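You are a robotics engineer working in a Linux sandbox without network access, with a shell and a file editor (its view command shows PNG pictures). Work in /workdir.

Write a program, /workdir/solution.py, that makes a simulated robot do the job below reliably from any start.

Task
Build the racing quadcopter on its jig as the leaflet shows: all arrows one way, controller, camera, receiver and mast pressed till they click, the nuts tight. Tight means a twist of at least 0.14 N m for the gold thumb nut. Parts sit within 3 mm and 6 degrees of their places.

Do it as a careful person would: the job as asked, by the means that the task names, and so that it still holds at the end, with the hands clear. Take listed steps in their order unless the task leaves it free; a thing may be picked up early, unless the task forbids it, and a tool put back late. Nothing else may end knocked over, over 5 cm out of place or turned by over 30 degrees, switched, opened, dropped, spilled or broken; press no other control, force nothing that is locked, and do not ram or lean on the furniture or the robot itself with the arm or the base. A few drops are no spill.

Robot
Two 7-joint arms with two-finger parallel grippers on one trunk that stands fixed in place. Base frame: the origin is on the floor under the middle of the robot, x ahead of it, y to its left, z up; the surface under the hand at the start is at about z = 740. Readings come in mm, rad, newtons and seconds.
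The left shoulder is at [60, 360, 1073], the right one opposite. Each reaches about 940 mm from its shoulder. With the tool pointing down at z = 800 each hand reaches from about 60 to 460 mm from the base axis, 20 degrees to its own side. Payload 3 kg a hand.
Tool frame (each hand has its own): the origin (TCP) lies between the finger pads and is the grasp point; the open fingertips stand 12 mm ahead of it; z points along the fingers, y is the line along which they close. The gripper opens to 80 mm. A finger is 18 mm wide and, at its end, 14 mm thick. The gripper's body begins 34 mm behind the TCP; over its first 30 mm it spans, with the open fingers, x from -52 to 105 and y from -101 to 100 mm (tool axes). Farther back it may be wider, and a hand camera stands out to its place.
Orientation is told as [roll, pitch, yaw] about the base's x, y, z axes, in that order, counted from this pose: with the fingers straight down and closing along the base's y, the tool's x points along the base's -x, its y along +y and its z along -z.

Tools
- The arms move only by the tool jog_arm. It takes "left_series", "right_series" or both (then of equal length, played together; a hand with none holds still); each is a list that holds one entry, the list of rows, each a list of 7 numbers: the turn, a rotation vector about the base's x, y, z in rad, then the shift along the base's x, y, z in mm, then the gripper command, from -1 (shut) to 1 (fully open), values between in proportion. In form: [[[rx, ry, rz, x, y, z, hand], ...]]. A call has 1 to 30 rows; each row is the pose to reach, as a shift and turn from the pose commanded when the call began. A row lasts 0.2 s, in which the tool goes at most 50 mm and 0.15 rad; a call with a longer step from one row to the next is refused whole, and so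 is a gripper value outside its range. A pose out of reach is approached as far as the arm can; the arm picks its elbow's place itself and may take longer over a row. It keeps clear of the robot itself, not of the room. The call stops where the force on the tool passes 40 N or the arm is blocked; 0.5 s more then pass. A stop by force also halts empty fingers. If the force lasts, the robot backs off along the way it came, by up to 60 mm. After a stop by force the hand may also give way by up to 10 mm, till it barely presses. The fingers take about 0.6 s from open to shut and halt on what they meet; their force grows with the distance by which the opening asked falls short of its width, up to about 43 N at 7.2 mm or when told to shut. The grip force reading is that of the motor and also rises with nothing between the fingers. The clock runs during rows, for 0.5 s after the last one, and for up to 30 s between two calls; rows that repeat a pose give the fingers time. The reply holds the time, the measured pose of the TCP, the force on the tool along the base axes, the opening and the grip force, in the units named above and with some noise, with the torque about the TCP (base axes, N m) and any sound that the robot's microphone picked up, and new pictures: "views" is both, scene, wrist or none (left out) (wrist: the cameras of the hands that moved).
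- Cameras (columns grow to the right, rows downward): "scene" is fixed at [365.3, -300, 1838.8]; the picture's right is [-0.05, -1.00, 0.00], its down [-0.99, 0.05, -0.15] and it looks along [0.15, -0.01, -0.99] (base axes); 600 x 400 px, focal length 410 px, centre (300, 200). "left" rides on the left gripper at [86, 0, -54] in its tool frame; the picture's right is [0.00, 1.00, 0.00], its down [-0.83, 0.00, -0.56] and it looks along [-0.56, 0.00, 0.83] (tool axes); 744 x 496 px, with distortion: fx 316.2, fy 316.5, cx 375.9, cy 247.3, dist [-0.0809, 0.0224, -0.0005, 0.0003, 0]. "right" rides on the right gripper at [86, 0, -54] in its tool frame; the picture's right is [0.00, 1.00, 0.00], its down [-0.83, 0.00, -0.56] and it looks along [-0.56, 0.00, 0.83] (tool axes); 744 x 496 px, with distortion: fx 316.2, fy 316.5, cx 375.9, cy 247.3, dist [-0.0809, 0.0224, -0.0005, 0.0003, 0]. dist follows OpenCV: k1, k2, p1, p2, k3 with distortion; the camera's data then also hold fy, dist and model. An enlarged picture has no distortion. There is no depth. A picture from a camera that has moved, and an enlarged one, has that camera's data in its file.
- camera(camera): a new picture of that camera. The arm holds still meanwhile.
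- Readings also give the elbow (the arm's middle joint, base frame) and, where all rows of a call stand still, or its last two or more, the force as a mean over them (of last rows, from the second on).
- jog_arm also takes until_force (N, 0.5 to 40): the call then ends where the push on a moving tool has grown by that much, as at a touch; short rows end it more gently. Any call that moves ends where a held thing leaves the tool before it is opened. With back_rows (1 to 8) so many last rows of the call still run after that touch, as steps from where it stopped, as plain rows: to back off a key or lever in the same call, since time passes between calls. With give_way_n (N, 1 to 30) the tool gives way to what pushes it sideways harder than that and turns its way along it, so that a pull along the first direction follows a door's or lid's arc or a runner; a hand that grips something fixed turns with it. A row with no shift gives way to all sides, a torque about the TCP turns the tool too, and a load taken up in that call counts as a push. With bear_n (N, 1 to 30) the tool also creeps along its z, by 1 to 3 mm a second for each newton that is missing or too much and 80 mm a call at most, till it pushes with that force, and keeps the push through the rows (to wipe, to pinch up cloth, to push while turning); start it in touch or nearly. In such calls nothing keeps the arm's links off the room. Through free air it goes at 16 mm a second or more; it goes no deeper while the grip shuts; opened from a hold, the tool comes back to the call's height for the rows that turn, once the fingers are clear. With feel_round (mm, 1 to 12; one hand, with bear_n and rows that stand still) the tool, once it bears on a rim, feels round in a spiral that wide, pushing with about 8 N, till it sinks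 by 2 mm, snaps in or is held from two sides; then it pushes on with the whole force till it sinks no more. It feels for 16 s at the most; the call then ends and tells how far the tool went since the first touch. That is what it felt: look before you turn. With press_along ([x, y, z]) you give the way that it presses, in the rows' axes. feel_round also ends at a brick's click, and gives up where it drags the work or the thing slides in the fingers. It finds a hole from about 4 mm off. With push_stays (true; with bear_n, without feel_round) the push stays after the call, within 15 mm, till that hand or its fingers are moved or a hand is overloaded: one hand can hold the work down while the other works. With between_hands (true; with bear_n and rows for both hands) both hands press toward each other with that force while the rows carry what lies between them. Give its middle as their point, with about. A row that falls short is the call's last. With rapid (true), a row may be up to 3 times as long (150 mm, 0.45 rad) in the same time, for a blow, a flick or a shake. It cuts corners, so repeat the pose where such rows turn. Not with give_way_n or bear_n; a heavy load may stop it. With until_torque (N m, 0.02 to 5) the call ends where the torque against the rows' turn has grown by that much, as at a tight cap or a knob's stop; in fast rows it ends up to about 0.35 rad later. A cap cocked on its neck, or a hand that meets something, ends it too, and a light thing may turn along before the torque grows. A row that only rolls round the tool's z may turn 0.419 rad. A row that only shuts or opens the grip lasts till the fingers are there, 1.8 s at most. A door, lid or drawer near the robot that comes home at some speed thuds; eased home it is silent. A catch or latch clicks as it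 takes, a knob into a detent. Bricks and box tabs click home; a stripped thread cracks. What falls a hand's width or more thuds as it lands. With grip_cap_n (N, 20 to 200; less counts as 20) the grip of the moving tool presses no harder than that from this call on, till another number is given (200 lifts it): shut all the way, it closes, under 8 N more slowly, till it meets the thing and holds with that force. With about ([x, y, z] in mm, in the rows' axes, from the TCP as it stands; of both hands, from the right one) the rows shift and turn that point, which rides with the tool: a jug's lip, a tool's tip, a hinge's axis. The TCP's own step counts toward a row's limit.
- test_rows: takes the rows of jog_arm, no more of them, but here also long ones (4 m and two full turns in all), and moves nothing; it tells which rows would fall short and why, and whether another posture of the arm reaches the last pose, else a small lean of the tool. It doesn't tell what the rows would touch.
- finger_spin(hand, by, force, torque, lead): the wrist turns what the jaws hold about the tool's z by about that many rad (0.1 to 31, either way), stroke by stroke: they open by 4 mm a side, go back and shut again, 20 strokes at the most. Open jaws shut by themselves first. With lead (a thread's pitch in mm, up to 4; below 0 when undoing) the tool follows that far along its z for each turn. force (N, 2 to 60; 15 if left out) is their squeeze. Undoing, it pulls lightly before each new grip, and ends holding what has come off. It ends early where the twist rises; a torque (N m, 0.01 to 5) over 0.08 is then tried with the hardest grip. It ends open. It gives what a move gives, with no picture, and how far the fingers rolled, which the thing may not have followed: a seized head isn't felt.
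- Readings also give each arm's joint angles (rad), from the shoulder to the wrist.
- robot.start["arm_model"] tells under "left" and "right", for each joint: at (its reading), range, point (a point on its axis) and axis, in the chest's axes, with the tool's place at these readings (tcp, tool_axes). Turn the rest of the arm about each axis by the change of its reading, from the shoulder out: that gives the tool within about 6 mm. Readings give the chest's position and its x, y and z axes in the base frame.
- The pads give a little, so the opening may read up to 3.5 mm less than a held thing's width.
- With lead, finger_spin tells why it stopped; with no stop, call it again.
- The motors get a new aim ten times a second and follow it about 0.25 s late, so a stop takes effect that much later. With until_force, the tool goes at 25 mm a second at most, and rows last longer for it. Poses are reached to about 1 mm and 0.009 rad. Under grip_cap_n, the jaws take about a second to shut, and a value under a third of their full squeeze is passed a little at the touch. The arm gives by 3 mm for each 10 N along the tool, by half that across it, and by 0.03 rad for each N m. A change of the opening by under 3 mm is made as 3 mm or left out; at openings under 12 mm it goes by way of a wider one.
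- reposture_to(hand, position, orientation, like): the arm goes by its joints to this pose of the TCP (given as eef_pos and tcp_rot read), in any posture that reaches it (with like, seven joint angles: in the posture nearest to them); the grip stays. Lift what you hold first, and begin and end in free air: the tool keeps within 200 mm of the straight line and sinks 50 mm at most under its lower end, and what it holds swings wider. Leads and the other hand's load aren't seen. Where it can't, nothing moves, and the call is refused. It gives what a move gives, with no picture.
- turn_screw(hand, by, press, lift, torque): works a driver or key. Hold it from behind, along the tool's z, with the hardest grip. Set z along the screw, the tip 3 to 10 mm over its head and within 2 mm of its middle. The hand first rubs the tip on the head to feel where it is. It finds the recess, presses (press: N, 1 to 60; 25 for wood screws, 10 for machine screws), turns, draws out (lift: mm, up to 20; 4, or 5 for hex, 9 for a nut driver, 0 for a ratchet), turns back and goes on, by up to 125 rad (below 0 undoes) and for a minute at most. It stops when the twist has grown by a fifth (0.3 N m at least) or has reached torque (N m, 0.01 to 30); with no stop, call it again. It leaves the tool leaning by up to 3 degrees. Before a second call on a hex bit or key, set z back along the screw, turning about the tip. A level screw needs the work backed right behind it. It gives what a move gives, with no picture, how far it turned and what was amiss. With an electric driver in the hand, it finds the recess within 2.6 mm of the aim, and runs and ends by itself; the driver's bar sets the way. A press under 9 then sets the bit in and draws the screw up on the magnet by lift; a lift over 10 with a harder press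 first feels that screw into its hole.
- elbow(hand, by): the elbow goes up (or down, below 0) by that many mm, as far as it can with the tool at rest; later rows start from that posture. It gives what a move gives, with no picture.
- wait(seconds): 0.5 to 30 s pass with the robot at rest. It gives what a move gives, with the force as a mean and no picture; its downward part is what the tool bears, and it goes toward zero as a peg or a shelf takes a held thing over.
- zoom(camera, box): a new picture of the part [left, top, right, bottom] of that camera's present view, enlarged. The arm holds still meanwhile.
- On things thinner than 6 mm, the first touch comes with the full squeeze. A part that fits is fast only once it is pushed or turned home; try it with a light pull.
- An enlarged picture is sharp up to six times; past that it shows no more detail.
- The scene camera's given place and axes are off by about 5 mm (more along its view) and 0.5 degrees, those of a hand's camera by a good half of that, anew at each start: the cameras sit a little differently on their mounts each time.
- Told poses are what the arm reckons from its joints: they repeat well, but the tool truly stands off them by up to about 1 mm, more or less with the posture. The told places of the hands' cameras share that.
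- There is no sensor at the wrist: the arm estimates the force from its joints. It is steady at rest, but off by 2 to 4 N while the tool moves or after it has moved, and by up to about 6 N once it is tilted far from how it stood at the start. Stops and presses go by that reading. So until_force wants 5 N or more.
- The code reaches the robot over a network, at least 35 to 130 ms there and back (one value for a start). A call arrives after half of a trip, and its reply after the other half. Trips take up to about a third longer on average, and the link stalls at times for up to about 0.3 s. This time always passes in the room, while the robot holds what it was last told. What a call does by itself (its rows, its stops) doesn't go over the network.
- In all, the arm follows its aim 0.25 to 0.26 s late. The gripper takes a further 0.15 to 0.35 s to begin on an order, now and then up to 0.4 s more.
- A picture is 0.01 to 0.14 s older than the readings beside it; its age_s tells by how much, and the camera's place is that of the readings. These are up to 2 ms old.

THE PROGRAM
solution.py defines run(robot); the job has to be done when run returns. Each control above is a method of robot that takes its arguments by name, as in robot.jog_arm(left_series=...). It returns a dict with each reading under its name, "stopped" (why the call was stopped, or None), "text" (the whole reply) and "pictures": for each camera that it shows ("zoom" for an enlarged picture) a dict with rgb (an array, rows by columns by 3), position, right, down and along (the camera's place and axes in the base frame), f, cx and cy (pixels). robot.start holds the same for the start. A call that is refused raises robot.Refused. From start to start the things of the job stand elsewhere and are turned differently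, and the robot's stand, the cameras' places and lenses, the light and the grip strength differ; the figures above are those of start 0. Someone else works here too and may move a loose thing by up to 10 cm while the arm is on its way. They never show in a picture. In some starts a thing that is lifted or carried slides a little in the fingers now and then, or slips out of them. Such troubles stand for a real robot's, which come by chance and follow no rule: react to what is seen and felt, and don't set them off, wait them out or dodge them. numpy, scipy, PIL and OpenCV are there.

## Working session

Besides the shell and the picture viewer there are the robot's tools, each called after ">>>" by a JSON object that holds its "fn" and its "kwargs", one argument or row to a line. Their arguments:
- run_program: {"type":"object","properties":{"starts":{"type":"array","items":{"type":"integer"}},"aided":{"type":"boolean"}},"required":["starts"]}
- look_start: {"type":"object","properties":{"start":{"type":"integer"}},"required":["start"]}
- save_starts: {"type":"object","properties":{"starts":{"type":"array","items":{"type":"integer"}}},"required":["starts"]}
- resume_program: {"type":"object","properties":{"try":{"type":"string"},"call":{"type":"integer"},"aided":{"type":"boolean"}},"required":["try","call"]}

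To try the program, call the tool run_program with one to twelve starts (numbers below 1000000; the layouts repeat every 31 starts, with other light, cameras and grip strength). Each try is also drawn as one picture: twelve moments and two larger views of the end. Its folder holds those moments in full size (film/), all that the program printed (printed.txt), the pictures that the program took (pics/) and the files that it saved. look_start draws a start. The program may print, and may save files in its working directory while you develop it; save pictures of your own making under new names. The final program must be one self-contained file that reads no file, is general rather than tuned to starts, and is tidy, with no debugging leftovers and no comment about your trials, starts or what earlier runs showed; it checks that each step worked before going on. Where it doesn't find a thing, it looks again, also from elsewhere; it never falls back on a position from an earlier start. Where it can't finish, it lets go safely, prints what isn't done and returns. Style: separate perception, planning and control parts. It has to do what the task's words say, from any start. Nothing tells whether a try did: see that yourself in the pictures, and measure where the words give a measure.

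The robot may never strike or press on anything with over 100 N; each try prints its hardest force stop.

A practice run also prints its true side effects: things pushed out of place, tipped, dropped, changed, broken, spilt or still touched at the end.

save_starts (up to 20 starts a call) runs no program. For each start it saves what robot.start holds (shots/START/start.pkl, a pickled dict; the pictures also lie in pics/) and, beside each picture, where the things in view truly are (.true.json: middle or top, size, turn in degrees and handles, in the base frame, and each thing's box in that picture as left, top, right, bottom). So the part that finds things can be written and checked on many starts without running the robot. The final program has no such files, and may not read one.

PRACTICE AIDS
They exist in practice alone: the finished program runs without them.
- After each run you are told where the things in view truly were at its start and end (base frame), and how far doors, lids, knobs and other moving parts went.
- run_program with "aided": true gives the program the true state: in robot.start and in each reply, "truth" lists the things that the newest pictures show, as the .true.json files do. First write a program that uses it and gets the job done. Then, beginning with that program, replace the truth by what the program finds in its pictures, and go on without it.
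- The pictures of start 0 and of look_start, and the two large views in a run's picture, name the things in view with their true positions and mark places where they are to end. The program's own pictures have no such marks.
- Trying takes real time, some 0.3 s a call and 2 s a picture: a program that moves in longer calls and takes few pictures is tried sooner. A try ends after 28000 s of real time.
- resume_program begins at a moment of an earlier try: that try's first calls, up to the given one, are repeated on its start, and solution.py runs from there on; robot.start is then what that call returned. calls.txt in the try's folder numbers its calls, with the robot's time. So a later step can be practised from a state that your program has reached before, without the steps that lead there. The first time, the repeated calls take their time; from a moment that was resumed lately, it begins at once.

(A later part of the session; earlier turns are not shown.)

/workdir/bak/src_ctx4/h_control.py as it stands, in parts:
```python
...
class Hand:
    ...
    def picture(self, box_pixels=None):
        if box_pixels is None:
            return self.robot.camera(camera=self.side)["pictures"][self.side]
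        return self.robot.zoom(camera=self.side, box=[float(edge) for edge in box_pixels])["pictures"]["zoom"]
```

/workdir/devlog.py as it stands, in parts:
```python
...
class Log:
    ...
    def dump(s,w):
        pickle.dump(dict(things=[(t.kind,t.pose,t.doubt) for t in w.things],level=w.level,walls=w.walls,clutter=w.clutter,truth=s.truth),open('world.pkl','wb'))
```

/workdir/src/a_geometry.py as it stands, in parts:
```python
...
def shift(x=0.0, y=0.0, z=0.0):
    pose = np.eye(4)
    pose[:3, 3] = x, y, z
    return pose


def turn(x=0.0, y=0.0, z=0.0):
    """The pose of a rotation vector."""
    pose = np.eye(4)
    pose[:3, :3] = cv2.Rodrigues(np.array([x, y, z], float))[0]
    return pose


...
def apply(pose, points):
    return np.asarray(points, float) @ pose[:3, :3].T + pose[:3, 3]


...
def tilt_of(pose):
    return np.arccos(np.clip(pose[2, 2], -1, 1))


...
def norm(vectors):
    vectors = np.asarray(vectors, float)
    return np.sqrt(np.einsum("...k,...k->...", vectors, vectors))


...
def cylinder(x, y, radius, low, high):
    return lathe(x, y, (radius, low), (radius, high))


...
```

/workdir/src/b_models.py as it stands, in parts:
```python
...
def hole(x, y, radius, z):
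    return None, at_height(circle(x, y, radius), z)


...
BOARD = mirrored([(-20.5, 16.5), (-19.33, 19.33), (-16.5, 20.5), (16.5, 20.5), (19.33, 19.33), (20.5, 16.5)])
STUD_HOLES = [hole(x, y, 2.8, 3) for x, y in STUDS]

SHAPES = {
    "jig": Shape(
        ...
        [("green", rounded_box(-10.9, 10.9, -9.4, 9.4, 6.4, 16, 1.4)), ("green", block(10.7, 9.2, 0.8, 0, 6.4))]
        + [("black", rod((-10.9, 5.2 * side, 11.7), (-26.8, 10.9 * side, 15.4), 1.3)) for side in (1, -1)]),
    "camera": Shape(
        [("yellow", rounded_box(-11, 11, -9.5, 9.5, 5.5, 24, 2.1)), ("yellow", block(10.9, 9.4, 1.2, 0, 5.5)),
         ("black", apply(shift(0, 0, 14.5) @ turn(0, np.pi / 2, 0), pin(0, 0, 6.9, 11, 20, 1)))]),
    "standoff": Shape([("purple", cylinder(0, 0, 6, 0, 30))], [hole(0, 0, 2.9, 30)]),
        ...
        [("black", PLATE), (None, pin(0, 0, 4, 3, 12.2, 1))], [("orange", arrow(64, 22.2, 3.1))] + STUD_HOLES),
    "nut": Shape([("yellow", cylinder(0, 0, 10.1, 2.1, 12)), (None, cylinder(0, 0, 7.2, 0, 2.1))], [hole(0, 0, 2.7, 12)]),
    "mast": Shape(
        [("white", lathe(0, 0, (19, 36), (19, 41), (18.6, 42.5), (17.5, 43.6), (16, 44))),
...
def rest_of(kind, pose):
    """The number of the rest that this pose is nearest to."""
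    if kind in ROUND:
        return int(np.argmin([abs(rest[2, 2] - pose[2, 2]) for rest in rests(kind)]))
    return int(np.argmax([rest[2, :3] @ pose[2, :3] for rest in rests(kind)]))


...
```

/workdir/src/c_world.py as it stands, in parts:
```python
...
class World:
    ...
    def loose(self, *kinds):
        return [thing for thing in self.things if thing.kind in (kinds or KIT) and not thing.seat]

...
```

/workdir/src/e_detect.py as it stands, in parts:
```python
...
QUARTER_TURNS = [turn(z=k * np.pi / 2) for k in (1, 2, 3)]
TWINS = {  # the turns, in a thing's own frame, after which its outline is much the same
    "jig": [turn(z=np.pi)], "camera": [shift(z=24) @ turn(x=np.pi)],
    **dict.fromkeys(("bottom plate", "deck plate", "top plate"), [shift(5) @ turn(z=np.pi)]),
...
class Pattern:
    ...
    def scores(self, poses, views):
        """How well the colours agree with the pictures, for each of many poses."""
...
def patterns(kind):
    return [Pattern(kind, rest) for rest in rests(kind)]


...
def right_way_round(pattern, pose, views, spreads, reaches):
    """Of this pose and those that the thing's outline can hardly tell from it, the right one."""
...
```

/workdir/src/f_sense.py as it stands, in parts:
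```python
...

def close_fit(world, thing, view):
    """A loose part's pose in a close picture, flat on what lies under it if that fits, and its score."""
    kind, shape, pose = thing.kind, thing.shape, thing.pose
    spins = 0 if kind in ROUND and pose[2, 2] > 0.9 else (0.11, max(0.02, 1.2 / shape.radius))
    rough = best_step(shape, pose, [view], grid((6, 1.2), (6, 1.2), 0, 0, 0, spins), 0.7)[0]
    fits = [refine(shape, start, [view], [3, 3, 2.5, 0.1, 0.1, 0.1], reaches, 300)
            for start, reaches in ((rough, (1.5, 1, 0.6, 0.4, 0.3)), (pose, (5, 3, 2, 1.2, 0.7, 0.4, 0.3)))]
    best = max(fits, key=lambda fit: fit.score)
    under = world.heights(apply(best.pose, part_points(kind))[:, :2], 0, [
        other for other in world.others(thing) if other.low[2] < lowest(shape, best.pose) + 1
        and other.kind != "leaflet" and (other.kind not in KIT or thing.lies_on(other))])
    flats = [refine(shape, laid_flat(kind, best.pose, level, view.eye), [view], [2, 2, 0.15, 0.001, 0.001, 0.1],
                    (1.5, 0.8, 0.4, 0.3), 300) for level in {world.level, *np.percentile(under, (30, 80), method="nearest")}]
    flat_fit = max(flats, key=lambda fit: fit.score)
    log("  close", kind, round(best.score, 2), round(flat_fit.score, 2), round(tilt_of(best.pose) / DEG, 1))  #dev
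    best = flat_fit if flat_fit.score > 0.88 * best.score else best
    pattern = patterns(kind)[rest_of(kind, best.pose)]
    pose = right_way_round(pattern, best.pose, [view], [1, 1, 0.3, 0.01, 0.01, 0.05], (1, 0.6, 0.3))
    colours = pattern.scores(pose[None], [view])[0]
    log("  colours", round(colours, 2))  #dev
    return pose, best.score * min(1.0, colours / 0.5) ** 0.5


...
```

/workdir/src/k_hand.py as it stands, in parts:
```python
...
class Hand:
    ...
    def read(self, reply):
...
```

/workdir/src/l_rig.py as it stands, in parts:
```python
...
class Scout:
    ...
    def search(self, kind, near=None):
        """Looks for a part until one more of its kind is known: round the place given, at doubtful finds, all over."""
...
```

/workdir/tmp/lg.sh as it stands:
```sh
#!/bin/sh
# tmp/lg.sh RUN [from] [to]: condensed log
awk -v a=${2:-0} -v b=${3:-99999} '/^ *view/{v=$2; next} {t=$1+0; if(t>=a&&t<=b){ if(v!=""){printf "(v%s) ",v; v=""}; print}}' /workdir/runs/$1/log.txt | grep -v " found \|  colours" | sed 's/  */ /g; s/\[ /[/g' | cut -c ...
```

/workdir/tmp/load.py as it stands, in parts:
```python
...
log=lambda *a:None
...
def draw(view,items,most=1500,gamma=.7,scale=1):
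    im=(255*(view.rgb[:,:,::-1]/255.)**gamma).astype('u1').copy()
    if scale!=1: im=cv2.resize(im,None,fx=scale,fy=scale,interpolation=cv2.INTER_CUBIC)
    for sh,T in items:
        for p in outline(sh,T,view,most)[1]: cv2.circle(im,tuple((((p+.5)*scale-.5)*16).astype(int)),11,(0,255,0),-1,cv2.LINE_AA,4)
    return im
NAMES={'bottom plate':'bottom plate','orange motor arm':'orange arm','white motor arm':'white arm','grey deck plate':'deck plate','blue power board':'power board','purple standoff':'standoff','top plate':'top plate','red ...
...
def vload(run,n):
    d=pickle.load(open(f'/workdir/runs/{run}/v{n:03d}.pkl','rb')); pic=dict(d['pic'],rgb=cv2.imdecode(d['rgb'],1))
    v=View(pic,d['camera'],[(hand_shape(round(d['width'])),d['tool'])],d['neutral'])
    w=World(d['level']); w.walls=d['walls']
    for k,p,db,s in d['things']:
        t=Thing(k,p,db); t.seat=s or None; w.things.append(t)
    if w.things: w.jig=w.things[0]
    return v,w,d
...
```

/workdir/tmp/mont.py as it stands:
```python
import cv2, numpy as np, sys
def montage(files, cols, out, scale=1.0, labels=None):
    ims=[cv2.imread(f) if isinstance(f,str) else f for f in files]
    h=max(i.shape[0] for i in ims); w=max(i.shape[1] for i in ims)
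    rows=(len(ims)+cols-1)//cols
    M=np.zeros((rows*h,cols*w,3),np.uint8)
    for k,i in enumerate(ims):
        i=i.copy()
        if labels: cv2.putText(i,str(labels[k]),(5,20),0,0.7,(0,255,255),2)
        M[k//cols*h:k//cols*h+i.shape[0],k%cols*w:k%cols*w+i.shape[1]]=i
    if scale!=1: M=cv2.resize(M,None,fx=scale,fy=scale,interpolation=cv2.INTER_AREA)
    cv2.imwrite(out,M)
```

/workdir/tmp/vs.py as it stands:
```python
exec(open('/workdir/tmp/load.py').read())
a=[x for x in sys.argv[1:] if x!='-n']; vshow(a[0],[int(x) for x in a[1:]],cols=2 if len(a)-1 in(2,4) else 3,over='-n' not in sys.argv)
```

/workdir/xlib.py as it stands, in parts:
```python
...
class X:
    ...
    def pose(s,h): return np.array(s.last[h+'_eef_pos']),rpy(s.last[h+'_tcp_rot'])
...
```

```bash
cd /workdir; sed -n 95,279p src/a_geometry.py
```

```text
def norm(vectors):
    vectors = np.asarray(vectors, float)
    return np.sqrt(np.einsum("...k,...k->...", vectors, vectors))


def unit(vectors):
    return vectors / (norm(vectors)[..., None] + 1e-12)


def cross(a, b):
    """The cross product; quicker than numpy's on small arrays."""
    a, b = np.asarray(a).T, np.asarray(b).T
    return np.array([a[1] * b[2] - a[2] * b[1], a[2] * b[0] - a[0] * b[2], a[0] * b[1] - a[1] * b[0]]).T


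def circle(x, y, radius, corners=None):
    angles = np.linspace(0, 2 * np.pi, corners or (24 if radius < 5.5 else 40), endpoint=False)
    return np.c_[x + radius * np.cos(angles), y + radius * np.sin(angles)]


def mirrored(half):
    """A closed outline from its half on the +y side."""
    return np.array(list(half) + [(x, -y) for x, y in half[::-1] if y != 0], float)


def at_height(outline, z):
    return np.c_[outline, np.full(len(outline), float(z))]


def prism(outline, low, high):
    return np.vstack([at_height(outline, low), at_height(outline, high)])


def box(x0, x1, y0, y1, z0, z1):
    return np.array(list(itertools.product((x0, x1), (y0, y1), (z0, z1))), float)


def lathe(x, y, *profile):
    """An upright round solid from its (radius, height) pairs."""
    corners = len(circle(0, 0, profile[0][0]))
    return np.vstack([at_height(circle(x, y, radius, corners), z) for radius, z in profile])


def cylinder(x, y, radius, low, high):
    return lathe(x, y, (radius, low), (radius, high))


def rod(start, end, radius):
    start, end = np.array(start, float), np.array(end, float)
    way = unit(end - start)
    side = unit(np.cross(way, UP))
    ring = circle(0, 0, radius) @ np.array([side, np.cross(way, side)])
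    return np.vstack([start + ring, end + ring])


def rounded_box(x0, x1, y0, y1, z0, z1, radius):
    ball = unit(np.array([p for p in itertools.product((0, 0.45, 1), repeat=3) if max(p) == 1]))
    inner = box(x0 + radius, x1 - radius, y0 + radius, y1 - radius, z0 + radius, z1 - radius)
    return np.vstack([corner + radius * ball * out for corner, out in zip(inner, box(-1, 1, -1, 1, -1, 1))])


def lowest(shape, pose):
    return apply(pose, shape.corners)[:, 2].min()


class Solid:
    """A convex solid, as its bounding planes."""

    def __init__(self, corners):
        self.corners = corners
        self.hull = ConvexHull(corners)
        self.planes = np.unique(self.hull.equations.round(4), axis=0)
        self.middle = (corners.min(0) + corners.max(0)) / 2
        self.radius = norm(corners - self.middle).max()
        self.rims = corners
        if len(corners) <= 16:
            pairs = corners[np.array(list(itertools.combinations(range(len(corners)), 2)))]
            self.rims = np.vstack([corners] + [pairs[:, 0] + share * (pairs[:, 1] - pairs[:, 0]) for share in (0.3, 0.7)])

    def gaps(self, points):
        """A lower bound of each point's distance; below zero inside."""
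        return (points @ self.planes[:, :3].T + self.planes[:, 3]).max(1)

    def skin(self, spacing):
        """Points all over the solid's surface, about that far apart."""
        points = [self.corners]
        for a, b, c in self.corners[self.hull.simplices]:
            count = int(max(norm(a - b), norm(b - c), norm(c - a)) / spacing * 2) + 1
            u, v = np.array([(i, j) for i in range(count + 1) for j in range(count + 1 - i)]).T[..., None] / count
            points.append(a + u * (b - a) + v * (c - a))
        points = np.vstack(points)
        return points[np.unique(np.round(points / spacing), axis=0, return_index=True)[1]]

    def heights(self, pose, places):
        """How low and how high the solid, in that pose, reaches over each place; low is above high beside it."""
        normals = self.planes[:, :3] @ pose[:3, :3].T
        room = (normals @ pose[:3, 3] - self.planes[:, 3]) - places @ normals[:, :2].T
        rise = np.where(np.abs(normals[:, 2]) < 1e-4, 1e-4, normals[:, 2])
        return (room[:, rise < 0] / rise[rise < 0]).max(1), (room[:, rise > 0] / rise[rise > 0]).min(1)

    def hides(self, points, eye, grown):
        """Which points the solid, grown by that much, hides from the eye."""
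        rays = eye - points
        share = np.clip(((self.middle - points) * rays).sum(1) / (rays * rays).sum(1), 0, 1)
        hidden = norm(points + share[:, None] * rays - self.middle) < self.radius + max(grown, 0)
        if hidden.any():
            height = points[hidden] @ self.planes[:, :3].T + self.planes[:, 3] - grown
            slope = rays[hidden] @ self.planes[:, :3].T
            cut = -height / np.where(np.abs(slope) < 1e-9, 1e-9, slope)
            enter = np.where(slope <= -1e-9, cut, 0).max(1)
            leave = np.where(slope > -1e-9, cut, 1).min(1)
            hidden[hidden] = np.maximum(enter, 0) < leave
        return hidden


class Shape:
    """A rigid thing: convex solids, and outlines (holes, prints) that face up in its own frame.

    Both come as (colour, corners); the colour is None where it tells nothing.
    """

    def __init__(self, solids, marks=(), spacing=1.0):
        self.colours = [colour for colour, _ in solids]
        self.solids = [Solid(corners) for _, corners in solids]
        self.marks = list(marks)
        self.corners = np.vstack([corners for _, corners in list(solids) + self.marks])
        ends, sides, first = [], [], 0
        for solid in self.solids:
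            normals = solid.hull.equations[:, :3]
            for face, (triangle, others) in enumerate(zip(solid.hull.simplices, solid.hull.neighbors)):
                for k, other in enumerate(others):
                    if face < other and normals[face] @ normals[other] < 0.99999:
                        ends.append(first + np.delete(triangle, k))
                        sides.append((normals[face], normals[other]))
            first += len(solid.corners)
        for _, mark in marks:
            ends += [first + np.array([k, (k + 1) % len(mark)]) for k in range(len(mark))]
            sides += [(UP, UP)] * len(mark)
            first += len(mark)
        ends, sides = np.array(ends), np.array(sides)
        lengths = norm(self.corners[ends[:, 1]] - self.corners[ends[:, 0]])
        counts = np.maximum(1, np.round(lengths / spacing)).astype(int)
        edge = np.repeat(np.arange(len(ends)), counts)
        self.ends, self.sides, self.lengths = ends[edge], sides[edge], (lengths / counts)[edge]
        self.share = np.concatenate([(np.arange(n) + 0.5) / n for n in counts])[:, None]
        start, end = self.corners[self.ends[:, 0]], self.corners[self.ends[:, 1]]
        self.points, self.tangents = start + self.share * (end - start), unit(end - start)
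        bend = (self.sides[:, 0] * self.sides[:, 1]).sum(1)
        self.sharp = (bend < 0.5) | (bend == 1)
        self.middle = (self.corners.min(0) + self.corners.max(0)) / 2
        self.radius = norm(self.corners - self.middle).max()

    def hides(self, points, eye, grown=-0.05):
        hidden = np.zeros(len(points), bool)
        for solid in self.solids:
            hidden[~hidden] = solid.hides(points[~hidden], eye, grown)
        return hidden

    def edges_seen(self, eye, most):
        """Indices of up to so many edge points that show from the eye (given in the shape's frame)."""
        facing = np.einsum("nkj,nj->nk", self.sides, eye - self.points) > 0
        seen = np.flatnonzero((facing[:, 0] != facing[:, 1]) | (facing[:, 0] & self.sharp))
        run = np.cumsum(self.lengths[seen])
        seen = seen[np.unique(np.searchsorted(run, np.linspace(0, run[-1], most, endpoint=False)))]
        return seen[~self.hides(self.points[seen], eye)]

    def gaps(self, points):
        return np.min([solid.gaps(points) for solid in self.solids], axis=0)

    def relief(self, pose, pitch=1.0):
        """The shape from above, on a grid: its first cell, and each cell's top, solid (or -1) and that solid's foot."""
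        corners = apply(pose, self.corners)[:, :2] / pitch
        first = np.floor(corners.min(0)).astype(int) - 1
        size = np.ceil(corners.max(0)).astype(int) + 2 - first
        top, foot, owner = np.full(size, -np.inf, np.float32), np.zeros(size, np.float32), np.full(size, -1)
        for index, solid in enumerate(self.solids):
            span = apply(pose, solid.corners)[:, :2] / pitch - first
            cells = np.mgrid[tuple(slice(int(a), int(b) + 2) for a, b in zip(span.min(0), span.max(0)))].reshape(2, -1)
            low, high = solid.heights(pose, (cells.T + first) * pitch)
            above = (low <= high) & (high > top[tuple(cells)])
            cells = tuple(cells[:, above])
            top[cells], foot[cells], owner[cells] = high[above], low[above], index
        return first, top, owner, foot
```

```bash
cd /workdir; sed -n 1,135p src/d_vision.py; tmp/lg.sh 027_start118 | grep -n "inject\|dropped\|camera" | grep -v "held\|close" | sed -n 1,32p | cut -c1-150
```

```text
# =====================================================================================
# Perception, part 1: pictures, and fitting a shape's edges to them
# =====================================================================================

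Fit = namedtuple("Fit", "pose score spread")


class View:
    """A picture with the pose of its camera (x right, y down, z ahead)."""

    def __init__(self, picture, camera, hiders=(), neutral=None):
        self.rgb = np.ascontiguousarray(picture["rgb"])
        self.focal = float(picture["f"]), float(picture.get("fy", picture["f"]))
        self.centre = float(picture["cx"]), float(picture["cy"])
        self.lens = [float(term) for term in picture.get("dist", np.zeros(5))]
        self.size = np.array(self.rgb.shape[1::-1])
        self.camera = camera
        self.hiders = list(hiders)
        self.neutral = neutral
        self.mask, self.cache = None, {}

    @property
    def eye(self):
        return self.camera[:3, 3]

    def pixels(self, local):
        """Where points given in the camera's frame show."""
        depth = np.maximum(local[..., 2], 1e-3)
        x, y = local[..., 0] / depth, local[..., 1] / depth
        k1, k2, p1, p2, _ = self.lens
        if k1:
            r2 = np.minimum(x * x + y * y, 4)
            gain = 1 + r2 * (k1 + k2 * r2) + 2 * (p1 * y + p2 * x)
            x, y = x * gain + p2 * r2, y * gain + p1 * r2
        return np.stack([x * self.focal[0] + self.centre[0], y * self.focal[1] + self.centre[1]], -1)

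    def project(self, points):
        return self.pixels((points - self.eye) @ self.camera[:3, :3])

    def cells(self, points):
        """The row and column at which each point shows, and whether it does; they are 0 where not."""
        pixels = self.project(points)
        columns = np.minimum(np.maximum(pixels[..., 0] + 0.5, 0), self.size[0] - 1).astype(np.intp)
        rows = np.minimum(np.maximum(pixels[..., 1] + 0.5, 0), self.size[1] - 1).astype(np.intp)
        return rows, columns, self.unhidden()[rows, columns]

    def sees(self, points):
        return self.cells(points)[2]

    def covered(self, bodies):
        """The pixels that these (shape, pose) pairs cover, as ones."""
        mask = np.zeros(self.size[::-1], np.uint8)
        for shape, pose in bodies:
            for solid in shape.solids:
                local = apply(inverse(self.camera) @ pose, solid.rims)
                pixels = np.clip(self.pixels(local[local[:, 2] > 5]), -3000, 3000)
                if len(pixels) > 2:
                    cv2.fillConvexPoly(mask, cv2.convexHull(np.round(pixels).astype(np.int32)), 1)
        return mask

    def unhidden(self):
        """The pixels, short of the border, that nothing known to be in the way covers."""
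        if self.mask is None:
            self.mask = cv2.dilate(self.covered(self.hiders), np.ones((5, 5), np.uint8), borderValue=1) == 0
        return self.mask

    def behind(self, bodies):
        """The same view with more things in the way."""
        other = copy.copy(self)
        other.hiders, other.mask = self.hiders + list(bodies), None
        return other

    def within(self, frame):
        """The same view, for poses that are given in that frame."""
        self.unhidden()
        other = copy.copy(self)
        other.camera = inverse(frame) @ self.camera
        return other

    def on_level(self, pixels, z):
        """Where the rays through these pixels meet the height z."""
        matrix = np.array([[self.focal[0], 0, self.centre[0]], [0, self.focal[1], self.centre[1]], [0, 0, 1]])
        rays = cv2.undistortPoints(np.array(pixels, float).reshape(-1, 1, 2), matrix, np.array(self.lens))[:, 0]
        rays = at_height(rays, 1) @ self.camera[:3, :3].T
        return self.eye + rays * ((z - self.eye[2]) / np.minimum(rays[:, 2], -1e-3))[:, None]

    def scale(self, point):
        """Pixels to a millimetre at that point."""
        return self.focal[0] / max(apply(inverse(self.camera), point)[2], 20)

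    def tones(self, blur):
        """The picture, smoothed, on a scale that gives edges in dark places their due."""
        if blur not in self.cache:
            smooth = cv2.GaussianBlur(self.rgb.astype(np.float32), (0, 0), blur)
            self.cache[blur] = np.sqrt((smooth + 4) / (self.rgb.mean() + 4)).astype(np.float32)
        return self.cache[blur]

    def edge_maps(self, reach):
        """For eight directions, how clear an edge lies within so many pixels, from 0 to 255."""
        key = ("edges", reach)
        if key not in self.cache:
            tones = self.tones(1.0)
            across, down = (cv2.Sobel(tones, cv2.CV_32F, *way, scale=1 / 8) for way in ((1, 0), (0, 1)))
            xx, xy, yy = ((a * b).sum(2) for a, b in ((across, across), (across, down), (down, down)))
            strength = np.sqrt(xx + yy)
            ridge = np.maximum(strength - cv2.GaussianBlur(strength, (0, 0), 3.0) * 0.8, 0)
            clear = ridge / (ridge + 0.008)
            direction = np.arctan2(2 * xy, xx - yy)
            disc = cv2.getStructuringElement(cv2.MORPH_ELLIPSE, (2 * reach + 1,) * 2)
            maps = []
            for k in range(8):
                agree = np.clip(np.cos(direction - k * np.pi / 4) * 2.5 - 1.2, 0, 1)
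                spread = cv2.dilate((clear * agree).astype(np.float32), disc)
                maps.append((255 * cv2.GaussianBlur(spread, (0, 0), 0.5 + 0.4 * reach)).astype(np.uint8))
            self.cache[key] = np.array(maps)
        return self.cache[key]

    def edge_offsets(self, pixels, normals, reach):
        """The likeliest edge across each pixel: its offset, strength, and whether it gets brighter."""
        span = int(np.ceil(1.5 * reach)) + 3
        steps = np.arange(-span, span + 1, dtype=np.float32)
        line = pixels[:, None] + steps[None, :, None] * normals[:, None]
        side = normals[:, None, ::-1] * [1, -1]
        profile = sum(cv2.remap(self.tones(0.8), (line + k * side).astype(np.float32), None, cv2.INTER_LINEAR,
                                borderMode=cv2.BORDER_REPLICATE) for k in (-1.2, 0, 1.2)) / 3
        change = (profile[:, 2:] - profile[:, :-2]) / 2
        slope = norm(change)
        before, here, after = slope[:, :-2], slope[:, 1:-1], slope[:, 2:]
        peak = (here >= before) & (here > after)
        offset = steps[2:-2] + np.where(peak, (before - after) / np.minimum(2 * (before - 2 * here + after), -1e-9), 0)
        merit = peak * here / (here + 0.03) * np.exp(-0.5 * (offset / reach) ** 2)
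        rows, best = np.arange(len(pixels)), merit.argmax(1)
        return offset[rows, best], (here * peak)[rows, best], np.sign(change[rows, best + 1].sum(1))


39: 170.9 dropped bottom plate [489. 22. 815.]
164: 582.0 inject receiver [655. -240. 828.]
165: 582.0 dropped receiver [655. -240. 828.]
200: 705.9 inspect camera 0.89 [0.07 0.83 0.02 0. -0. 1.58]
201: 707.4 take camera right relay [0 0 12] 1.0 [551.94 -314.7 754.91] 0 43 421
205: 716.3 set down camera [560.33 -308.29 748.84] 1 103
207: 727.8 inspect camera 0.97 [0.37 -0.57 0.35 0.01 -0.01 0.73]
208: 729.6 take camera right relay [4. 0. 14.] 1.68 [548.99 -316.19 755.55] -26 13 363
211: 740.9 inject camera [633. -241. 811.]
212: 740.9 dropped camera [633. -241. 811.]
213: 740.9 find again camera [633. -241. 739.]
214:(v99) 750.3 stock gone [] missing ['camera']
216: 754.9 inspect camera 0.61 [0.75 -0.41 -0.04 0. 0.01 1.06]
217: 756.2 take camera right relay [4. 0. 14.] 1.09 [584.76 -268.12 758.64] 0 -49 457
221: 765.2 set down camera [606.01 -310.99 739.34] 0 -19
223: 775.6 inspect camera 0.71 [0.86 2.79 -4.66 3.76 -1.24 -1.57]
224: 776.9 take camera right direct [0. 0. 14.] 0.0 [606.39 -309.61 756.13] -4 70 468
233: 800.3 no entry camera 1.1
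240: 815.4 no entry camera 0.5
247: 831.3 no entry camera 0.7
252: 848.9 no entry camera 8.2
254: 852.7 set down camera [604.51 -310.75 739.34] 15 91
256: 862.2 inspect camera 0.69 [0.69 -1.55 0.08 0. 0. 0.43]
257: 863.4 take camera right direct [0. 0. 14.] 0.0 [605.21 -312.3 760.92] 0 91 471
261: 871.8 set down camera [604.47 -310.75 739.34] 18 91
263: 881.9 inspect camera 0.68 [-0.06 -2. 0.09 0. -0. 0.32]
264: 883.0 take camera right direct [0. 0. 14.] 0.0 [604.41 -312.75 760.93] 0 92 470
268: 891.3 set down camera [604.46 -310.75 739.34] 18 92
270: 902.7 inspect camera 0.68 [0.86 -2.22 0.08 0.01 -0. 0.64]
271: 903.8 take camera right direct [0. 0. 14.] 0.0 [605.32 -312.97 760.92] 0 92 471
275: 912.2 set down camera [604.41 -310.75 739.34] 18 92
277: 923.3 inspect camera 0.71 [0.51 -0.91 0.08 0. -0. -0.09]
```

```bash
cd /workdir; export OMP_NUM_THREADS=1; python3 tmp/vs.py 027_start118 98 100 102 104 106 107 -n; python3 - <<'E'
exec(open('/workdir/tmp/load.py').read())
for n in (96,99,100,102,104,106):
    v,w,d=vload('027_start118',n); print(n,[(t['name'],np.round(t['centre']),t.get('tilt'),t.get('yaw')) for t in d.get('truth') or [] if 'camera' in t['name']],[(t.middle.round(),t.pose[2,:3]) for t in w.loose('camera')])
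E
```

```text
96 [('yellow nose camera', array([ 550., -316.,  782.]), 90, -77.0)] [(array([ 550., -316.,  749.]), array([-0.,  1., -0.]))]
99 [('yellow nose camera', array([ 584., -267.,  752.]), 180, -139.0)] []
100 [('yellow nose camera', array([ 584., -267.,  752.]), 180, -139.0)] [(array([ 584., -268.,  752.]), array([-0.,  0.,  1.]))]
102 [('yellow nose camera', array([ 604., -315.,  761.]), 180, -109.0)] [(array([ 585., -268.,  751.]), array([-0., -0.,  1.]))]
104 [('yellow nose camera', array([ 604., -314.,  784.]), 180, -109.0)] [(array([ 605., -313.,  746.]), array([-0.07, -0.  ,  1.  ]))]
106 [('yellow nose camera', array([ 649., -185.,  789.]), 175, -90.0)] [(array([ 605., -313.,  746.]), array([-0.07, -0.  ,  1.  ]))]
```

View /workdir/tmp/o.png

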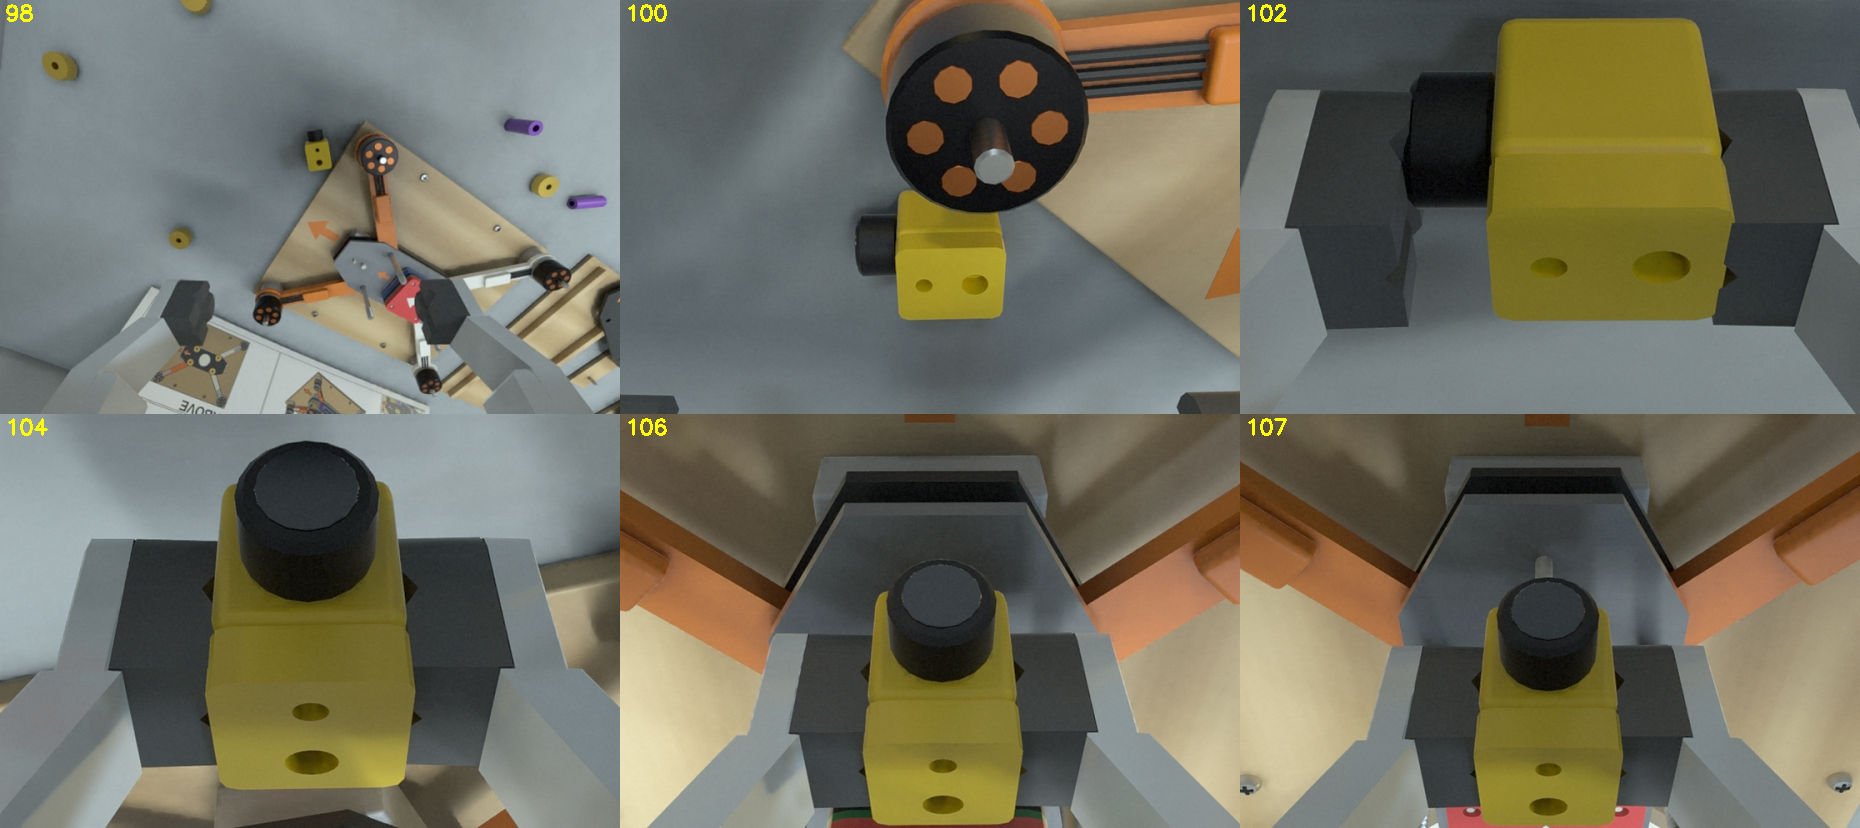

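```bash
cd /workdir; export OMP_NUM_THREADS=1; sed -n 135,239p src/d_vision.py | grep -v '^$' | head -75; cat > tmp/flips.py <<'E'
exec(open('/workdir/tmp/load.py').read())
import re
out=[]
for r in sorted(glob.glob('runs/027*')):
    last=None
    for line in open(r+'/log.txt'):
        m=re.match(r'\s*view (\d+)',line)
        if m: last=int(m.group(1))
        m=re.search(r'inspect (camera|receiver|nut|standoff|power board|controller|mast) ([\d.]+)',line)
        if m:
            d=pickle.load(open(f'{r}/v{last:03d}.pkl','rb')); k=m.group(1)
            c=[(k_,p) for k_,p,_,s in d['things'] if k_==k and not s]; tr=[t for t in d.get('truth') or [] if NAMES.get(t['name'])==k]
            if not c: continue
            p=min(c,key=lambda e:norm(e[1][:3,3]-d['tool'][:3,3]))[1]; mid=apply(p,SHAPES[k].middle)
            t=min(tr,key=lambda t:norm(t['centre']-mid),default=None)
            out.append((r[5:],last,k,float(m.group(2)),t and norm(t['centre']-mid)<15 and t['tilt'],round(tilt_of(p)/DEG)))
pickle.dump(out,open('tmp/flips.pkl','wb'))
for o in out:
    if o[4] and (o[4]>120 and o[2]!='standoff' or abs(o[4]-o[5])>20): print(o)
print(len(out),Counter(o[2] for o in out))
E
python3 tmp/flips.py
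```

```text
def outline(shape, pose, view, most):
    """The shape's edge points that show in the view: their indices, pixels and normals in the picture."""
    seen = shape.edges_seen(apply(inverse(pose), view.eye), most)
    seen = seen[view.sees(apply(pose, shape.points[seen]))]
    pixels = view.project(apply(pose, shape.points[seen]))
    along = unit(view.project(apply(pose, shape.points[seen] + 0.1 * shape.tangents[seen])) - pixels)
    return seen, pixels, along[:, ::-1] * [1, -1]
def align(sights, spreads, reaches, most=500):
    """Finds the numbers that bring shapes' edges onto the edges in pictures.
    A sight is (shape, view, place), where place(numbers) is the shape's pose in the camera's frame.
    The numbers start at zero, and are expected to stay within their spreads. Each reach (mm) is one
    round of matching. Returns the numbers, the share of edge points that matched, and the covariance.
    """
    count = len(spreads)
    spreads = np.r_[spreads, 0.3]
    numbers = np.zeros(count + 1)
    for reach in reaches:
        matches = []
        for shape, view, place in sights:
            pose = view.camera @ place(numbers[:count])
            seen, pixels, normals = outline(shape, pose, view, most)
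            if len(seen):
                window = float(np.clip(reach * view.scale(apply(pose, shape.middle)), 1.2, 25))
                offset, strength, polarity = view.edge_offsets(pixels, normals, window)
                matches.append((view, place, shape.points[seen], normals, (pixels * normals).sum(1) + offset,
                                strength, polarity, np.full(len(seen), window)))
        if not matches:
            return numbers[:count], 0.0, np.diag(spreads[:count] ** 2)
        def misses(trial):
            return np.concatenate([(view.pixels(apply(place(trial[:count]), points)) * normals).sum(1)
                                   - found + trial[count] * polarity
                                   for view, place, points, normals, found, _, polarity, _ in matches])
        strength, window = (np.concatenate([match[k] for match in matches]) for k in (5, 7))
        trust = strength ** 2 / (strength ** 2 + 0.015 ** 2)
        miss = misses(numbers)
        slopes = np.stack([(misses(numbers + 1e-3 * step) - miss) * 1e3 for step in np.diag(spreads)], 1)
        change = np.zeros(count + 1)
        for tolerance in (1.0, 0.6, 0.4, 0.4):
            left = miss + slopes @ change
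            weights = trust / (1 + (left / (tolerance * window)) ** 2) ** 2 / (0.8 + 0.2 * window) ** 2
            normal = slopes.T @ (slopes * weights[:, None]) + np.eye(count + 1)
            change = -np.linalg.solve(normal, slopes.T @ (weights * miss) + numbers / spreads)
        numbers = numbers + change * spreads
    matched = float(np.mean(trust / (1 + ((miss + slopes @ change) / window) ** 4)))
    covariance = np.linalg.inv(normal) * np.outer(spreads, spreads)
    return numbers[:count], matched, covariance[:count, :count]
def refine(shape, pose, views, spreads, reaches=(1.5, 0.8, 0.4, 0.25, 0.25), most=500):
    """The pose near this one that fits best; spreads bound its shift and turn along the base's axes."""
    pivot = shift(*shape.middle)
    def changed(step):
        return moved(pose @ pivot, step) @ inverse(pivot)
    sights = [(shape, view, lambda step, back=inverse(view.camera): back @ changed(step)) for view in views]
    step, score, covariance = align(sights, np.array(spreads, float), reaches, most)
    return Fit(changed(step), score, np.sqrt(np.diag(covariance)))
def edge_scorer(shape, pose, views, most):
    """A function that tells how well the edges agree with the pictures, for each of many poses near this one."""
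    middle, outlines = apply(pose, shape.middle), []
    for view in views:
        seen, _, normals = outline(shape, pose, view, most)
        outlines.append((view, shape.points[seen], np.round(np.arctan2(*normals.T[::-1]) * 8 / np.pi).astype(int) % 8))
    def scores(poses, reach):
        total = np.zeros(len(poses))
        for view, points, direction in outlines:
            maps = view.edge_maps(int(np.clip(round(reach * view.scale(middle)), 1, 9)))
            rows, columns, _ = view.cells(placed(poses, points))
            total += maps[direction, rows, columns].sum(1)
        return total / 255 / max(sum(len(points) for _, points, _ in outlines), 25)
    return scores
def stepped(shape, pose, steps):
    """The poses after many steps, each a shift and a turn about the shape's middle."""
    middle = apply(pose, shape.middle)
    poses = np.tile(np.eye(4), (len(steps), 1, 1))
    spins = Rotation.from_rotvec(steps[:, 3:]).as_matrix()
    poses[:, :3, :3] = spins @ pose[:3, :3]
    poses[:, :3, 3] = spins @ (pose[:3, 3] - middle) + middle + steps[:, :3]
('027_start117', 61, 'controller', 0.97, 180, 180)
('027_start117', 68, 'controller', 0.95, 180, 180)
('027_start118', 80, 'receiver', 0.75, 179, 180)
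('027_start118', 83, 'receiver', 0.73, 179, 180)
('027_start118', 100, 'camera', 0.61, 180, 0)
('027_start118', 103, 'camera', 0.71, 180, 0)
('027_start118', 110, 'camera', 0.69, 180, 0)
('027_start118', 113, 'camera', 0.68, 180, 0)
('027_start118', 116, 'camera', 0.68, 180, 0)
('027_start118', 119, 'camera', 0.71, 180, 0)
('027_start118', 122, 'camera', 0.66, 180, 0)
('027_start118', 125, 'camera', 0.69, 180, 0)
('027_start118', 128, 'camera', 0.67, 180, 0)
('027_start118', 131, 'camera', 0.71, 180, 0)
('027_start118', 134, 'camera', 0.71, 180, 0)
('027_start118', 137, 'camera', 0.65, 180, 0)
('027_start119', 95, 'standoff', 0.91, 180, 0)
128 Counter({'standoff': 39, 'camera': 27, 'nut': 22, 'power board': 15, 'controller': 12, 'receiver': 11, 'mast': 2})
```

```bash
cd /workdir; export OMP_NUM_THREADS=1; python3 - <<'E'
import sys; sys.path.insert(0,'tmp'); from sub import sub
sub('a_','''    """A rigid thing: convex solids, and outlines (holes, prints) that face up in its own frame.
''','''    """A rigid thing: convex solids, and outlines (holes, prints) that face up in its own frame, or down if at height 0.
''')
sub('a_','sides += [(UP, UP)] * len(mark)','sides += [(UP, UP) if mark[0, 2] else (-UP, -UP)] * len(mark)')
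sub('b_','''STUD_HOLES = [hole(x, y, 2.8, 3) for x, y in STUDS]
''','''STUD_HOLES = [hole(x, y, 2.8, 3) for x, y in STUDS]
KEY_HOLES = [hole(-5, 0, 2.7, 0), hole(5.5, 0, 1.7, 0)]
''')
sub('b_','''1.3)) for side in (1, -1)]),''','''1.3)) for side in (1, -1)],
        KEY_HOLES),''')
sub('b_','''pin(0, 0, 6.9, 11, 20, 1)))]),''','''pin(0, 0, 6.9, 11, 20, 1)))], KEY_HOLES),''')
sub('b_','''[hole(0, 0, 2.7, 12)]),''','''
                 [hole(0, 0, 2.7, z) for z in (12, 0)]),''')
sub('b_','(None, cylinder(0, 0, 7.2, 0, 2.1))], \n','(None, cylinder(0, 0, 7.2, 0, 2.1))],\n')
sub('e_','''TWINS = {  # the turns, in a thing's own frame, after which its outline is much the same
    "jig": [turn(z=np.pi)], "camera": [shift(z=24) @ turn(x=np.pi)],''','''FLIPS = {kind: [shift(z=height) @ turn(x=np.pi)] for kind, height in (("camera", 24), ("receiver", 16), ("nut", 12))}
TWINS = {  # the turns, in a thing's own frame, after which its outline is much the same
    "jig": [turn(z=np.pi)], "camera": FLIPS["camera"],''')
sub('f_','''def close_fit(world, thing, view):
    """A loose part's pose in a close picture, flat on what lies under it if that fits, and its score."""
    kind, shape, pose = thing.kind, thing.shape, thing.pose
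''','''def resting_fit(world, thing, pose, view):
    """The fit of a loose part from about this pose, flat on what lies under it if that suits the picture."""
    kind, shape = thing.kind, thing.shape
''')
sub('f_','''    best = flat_fit if flat_fit.score > 0.88 * best.score else best
    pattern = patterns(kind)[rest_of(kind, best.pose)]
    pose = right_way_round(pattern, best.pose, [view], [1, 1, 0.3, 0.01, 0.01, 0.05], (1, 0.6, 0.3))
    colours = pattern.scores(pose[None], [view])[0]
''','''    return flat_fit if flat_fit.score > 0.88 * best.score else best


def close_fit(world, thing, view):
    """A loose part's pose in a close picture, and its score."""
    best = max((resting_fit(world, thing, thing.pose @ flip, view) for flip in [np.eye(4)] + FLIPS.get(thing.kind, [])),
               key=lambda fit: fit.score)
    pattern = patterns(thing.kind)[rest_of(thing.kind, best.pose)]
    pose = right_way_round(pattern, best.pose, [view], [1, 1, 0.3, 0.01, 0.01, 0.05], (1, 0.6, 0.3))
    colours = pattern.scores(pose[None], [view])[0]
''')
E
cat > tmp/flips2.py <<'E'
exec(open('/workdir/tmp/load.py').read())
for r,n,k,s0,tt,t0 in pickle.load(open('tmp/flips.pkl','rb')):
    if k not in FLIPS or (r.endswith('118') and n>113): continue
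    v,w,d=vload('runs/'[5:]+r,n); th=min(w.loose(k),key=lambda t:norm(t.middle-d['tool'][:3,3]))
    a,b=(resting_fit(w,th,th.pose@f,v) for f in [np.eye(4)]+FLIPS[k])
    print(f"{r[-3:]}:{n} {k[:3]} T{tt} {round(tilt_of(a.pose)/DEG)}:{a.score:.2f} {round(tilt_of(b.pose)/DEG)}:{b.score:.2f}",end=' | ')
E
python3 tmp/flips2.py
```

```text
111:14 nut TNone 0:0.77 179:0.57 | 114:17 nut TNone 0:0.74 180:0.48 | 116:11 nut TNone 5:0.85 174:0.64 | 116:24 cam T90 90:0.92 90:0.69 | 117:11 cam T90 90:0.53 90:0.98 | 117:18 cam T90 90:0.93 90:0.68 | 117:77 rec T0 0:0.91 180:0.46 | 118:71 rec T0 0:0.79 169:0.74 | 118:75 rec T0 0:0.91 180:0.57 | 118:80 rec T179 180:0.76 6:0.71 | 118:83 rec T179 180:0.73 0:0.47 | 118:86 rec T90 90:0.88 90:0.50 | 118:89 rec T0 0:0.91 180:0.61 | 118:92 cam T90 90:0.89 90:0.70 | 118:95 cam T90 90:0.97 90:0.60 | 118:100 cam T180 0:0.61 180:0.89 | 118:103 cam T180 4:0.71 180:0.88 | 118:110 cam T180 0:0.69 180:0.92 | 118:113 cam T180 0:0.68 180:0.92 | 119:55 rec T0 0:0.91 180:0.59 | 119:58 cam T90 90:0.90 90:0.57 | 119:62 cam T90 90:0.97 90:0.57 | 119:65 cam T0 0:0.95 180:0.66 | 120:14 nut TNone 0:0.74 179:0.54 | 120:17 nut TNone 1:0.82 178:0.53 | 120:57 rec T0 0:0.92 180:0.56 | 120:60 cam T90 90:0.96 90:0.64 | 120:63 cam T90 90:0.96 90:0.62 | 120:66 cam T0 0:0.88 180:0.47 | 121:25 nut T0 0:0.80 179:0.63 | 121:92 rec T0 0:0.91 180:0.60 | 121:95 cam T90 90:0.89 90:0.61 | 121:98 cam T0 0:0.91 180:0.69 | 121:126 nut TNone 0:0.75 178:0.57 | 121:131 nut TNone 0:0.78 179:0.66 | 121:134 nut TNone 0:0.77 179:0.56 | 121:137 nut TNone 0:0.71 178:0.53 | 121:142 nut TFalse 15:0.76 180:0.42 | 121:145 nut TFalse 0:0.78 179:0.57 | 121:148 nut TFalse 0:0.76 173:0.55 | 121:153 nut TNone 0:0.74 178:0.58 | 121:156 nut TNone 0:0.77 178:0.53 | 121:159 nut TNone 0:0.77 178:0.59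 | 121:162 nut TNone 0:0.78 180:0.50 | 122:17 nut TNone 0:0.77 180:0.53 | 122:72 rec T0 0:0.92 180:0.62 | 122:75 cam T90 90:0.96 94:0.66 | 122:78 cam T0 0:0.90 180:0.61 | 122:107 nut TNone 0:0.69 167:0.49 | 122:110 nut TNone 0:0.76 178:0.48 | 122:113 nut TNone 1:0.81 178:0.54 | 122:116 nut TNone 0:0.76 178:0.50 | 
```

```bash
cd /workdir; export OMP_NUM_THREADS=1; cat > tmp/cf.py <<'E'
"""cf.py kind RUN:N ...: close fit drawn"""
exec(open('/workdir/tmp/load.py').read())
k=sys.argv[1]; ims=[]
for a in sys.argv[2:]:
    r,n=a.split(':'); v,w,d=vload(r,int(n)); th=min(w.loose(k),key=lambda t:norm(t.middle-d['tool'][:3,3]))
    p,s=close_fit(w,th,v); print(a,round(s,2),round(tilt_of(p)/DEG),apply(p,th.shape.middle)); im=draw(v,[(th.shape,p)],300); ims.append(cv2.resize(im,(620,414)))
cv2.imwrite('tmp/o.png',np.hstack(ims))
E
python3 tmp/cf.py receiver 027_start118:80 027_start118:83 027_start118:71
```

```text
027_start118:80 0.76 180 [ 635.41 -302.53  747.73]
027_start118:83 0.73 180 [ 634.5  -315.05  747.47]
027_start118:71 0.79 0 [ 559.48 -505.27  747.67]
```

View /workdir/tmp/o.png

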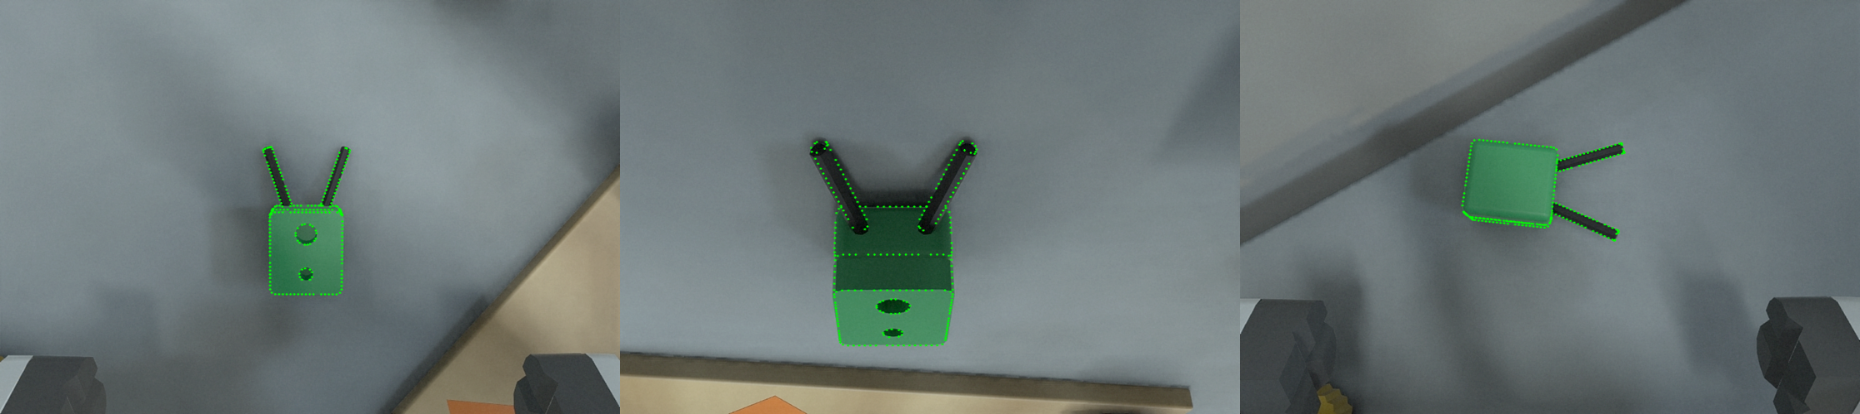

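```bash
cd /workdir; export OMP_NUM_THREADS=1; tmp/lg.sh 027_start116 555 | grep -v "tidy\|held\|close" | head -24 | cut -c1-150;  tmp/lg.sh 027_start120 762 | grep -v "held\|close" | head -8 | cut -c1-150
```

```text
(v68) 555.9 inject controller [650. -220. 811.]
 555.9 dropped controller [650. -220. 811.]
 555.9 find again controller [650. -220. 740.]
(v71) 569.1 stock gone [] missing ['controller']
(v73) 595.7 stock gone [] missing ['controller']
(v75) 614.5 stock gone [] missing ['controller']
(v77) 632.9 stock gone [] missing ['controller']
(v84) 669.6 stock gone [] missing ['controller']
(v86) 705.0 stock gone [] missing ['controller']
(v88) 725.2 stock gone [] missing ['controller']
(v90) 744.1 stock gone [] missing ['controller']
(v97) 781.9 stock gone [] missing ['controller']
 781.9 stock gone [] missing ['controller']
(v99) 815.6 stock gone [] missing ['controller']
 815.6 blocked controller [655. -199. 764.] []
 815.6 blocked controller [655. -199. 764.] []
 815.6 blocked controller [655. -199. 764.] []
 815.6 blocked controller [655. -199. 764.] []
 815.6 blocked controller [655. -199. 764.] []
 815.6 blocked controller [655. -199. 764.] []
 815.6 blocked controller [655. -199. 764.] []
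 815.6 blocked controller [655. -199. 764.] []
 815.6 blocked controller [655. -199. 764.] []
 815.6 blocked controller [655. -199. 764.] []
(v91) 762.0 inject standoff [555. -84. 845.]
 762.0 dropped standoff [555. -84. 845.]
 762.0 find again standoff [555. -84. 739.]
(v94) 770.0 stock gone [] missing ['standoff']
 770.0 tidy standoff [682. -213. 772.]
 770.0 blocked standoff [682. -213. 772.] []
 770.0 tidy standoff [682. -213. 772.]
 770.0 blocked standoff [682. -213. 772.] []
```

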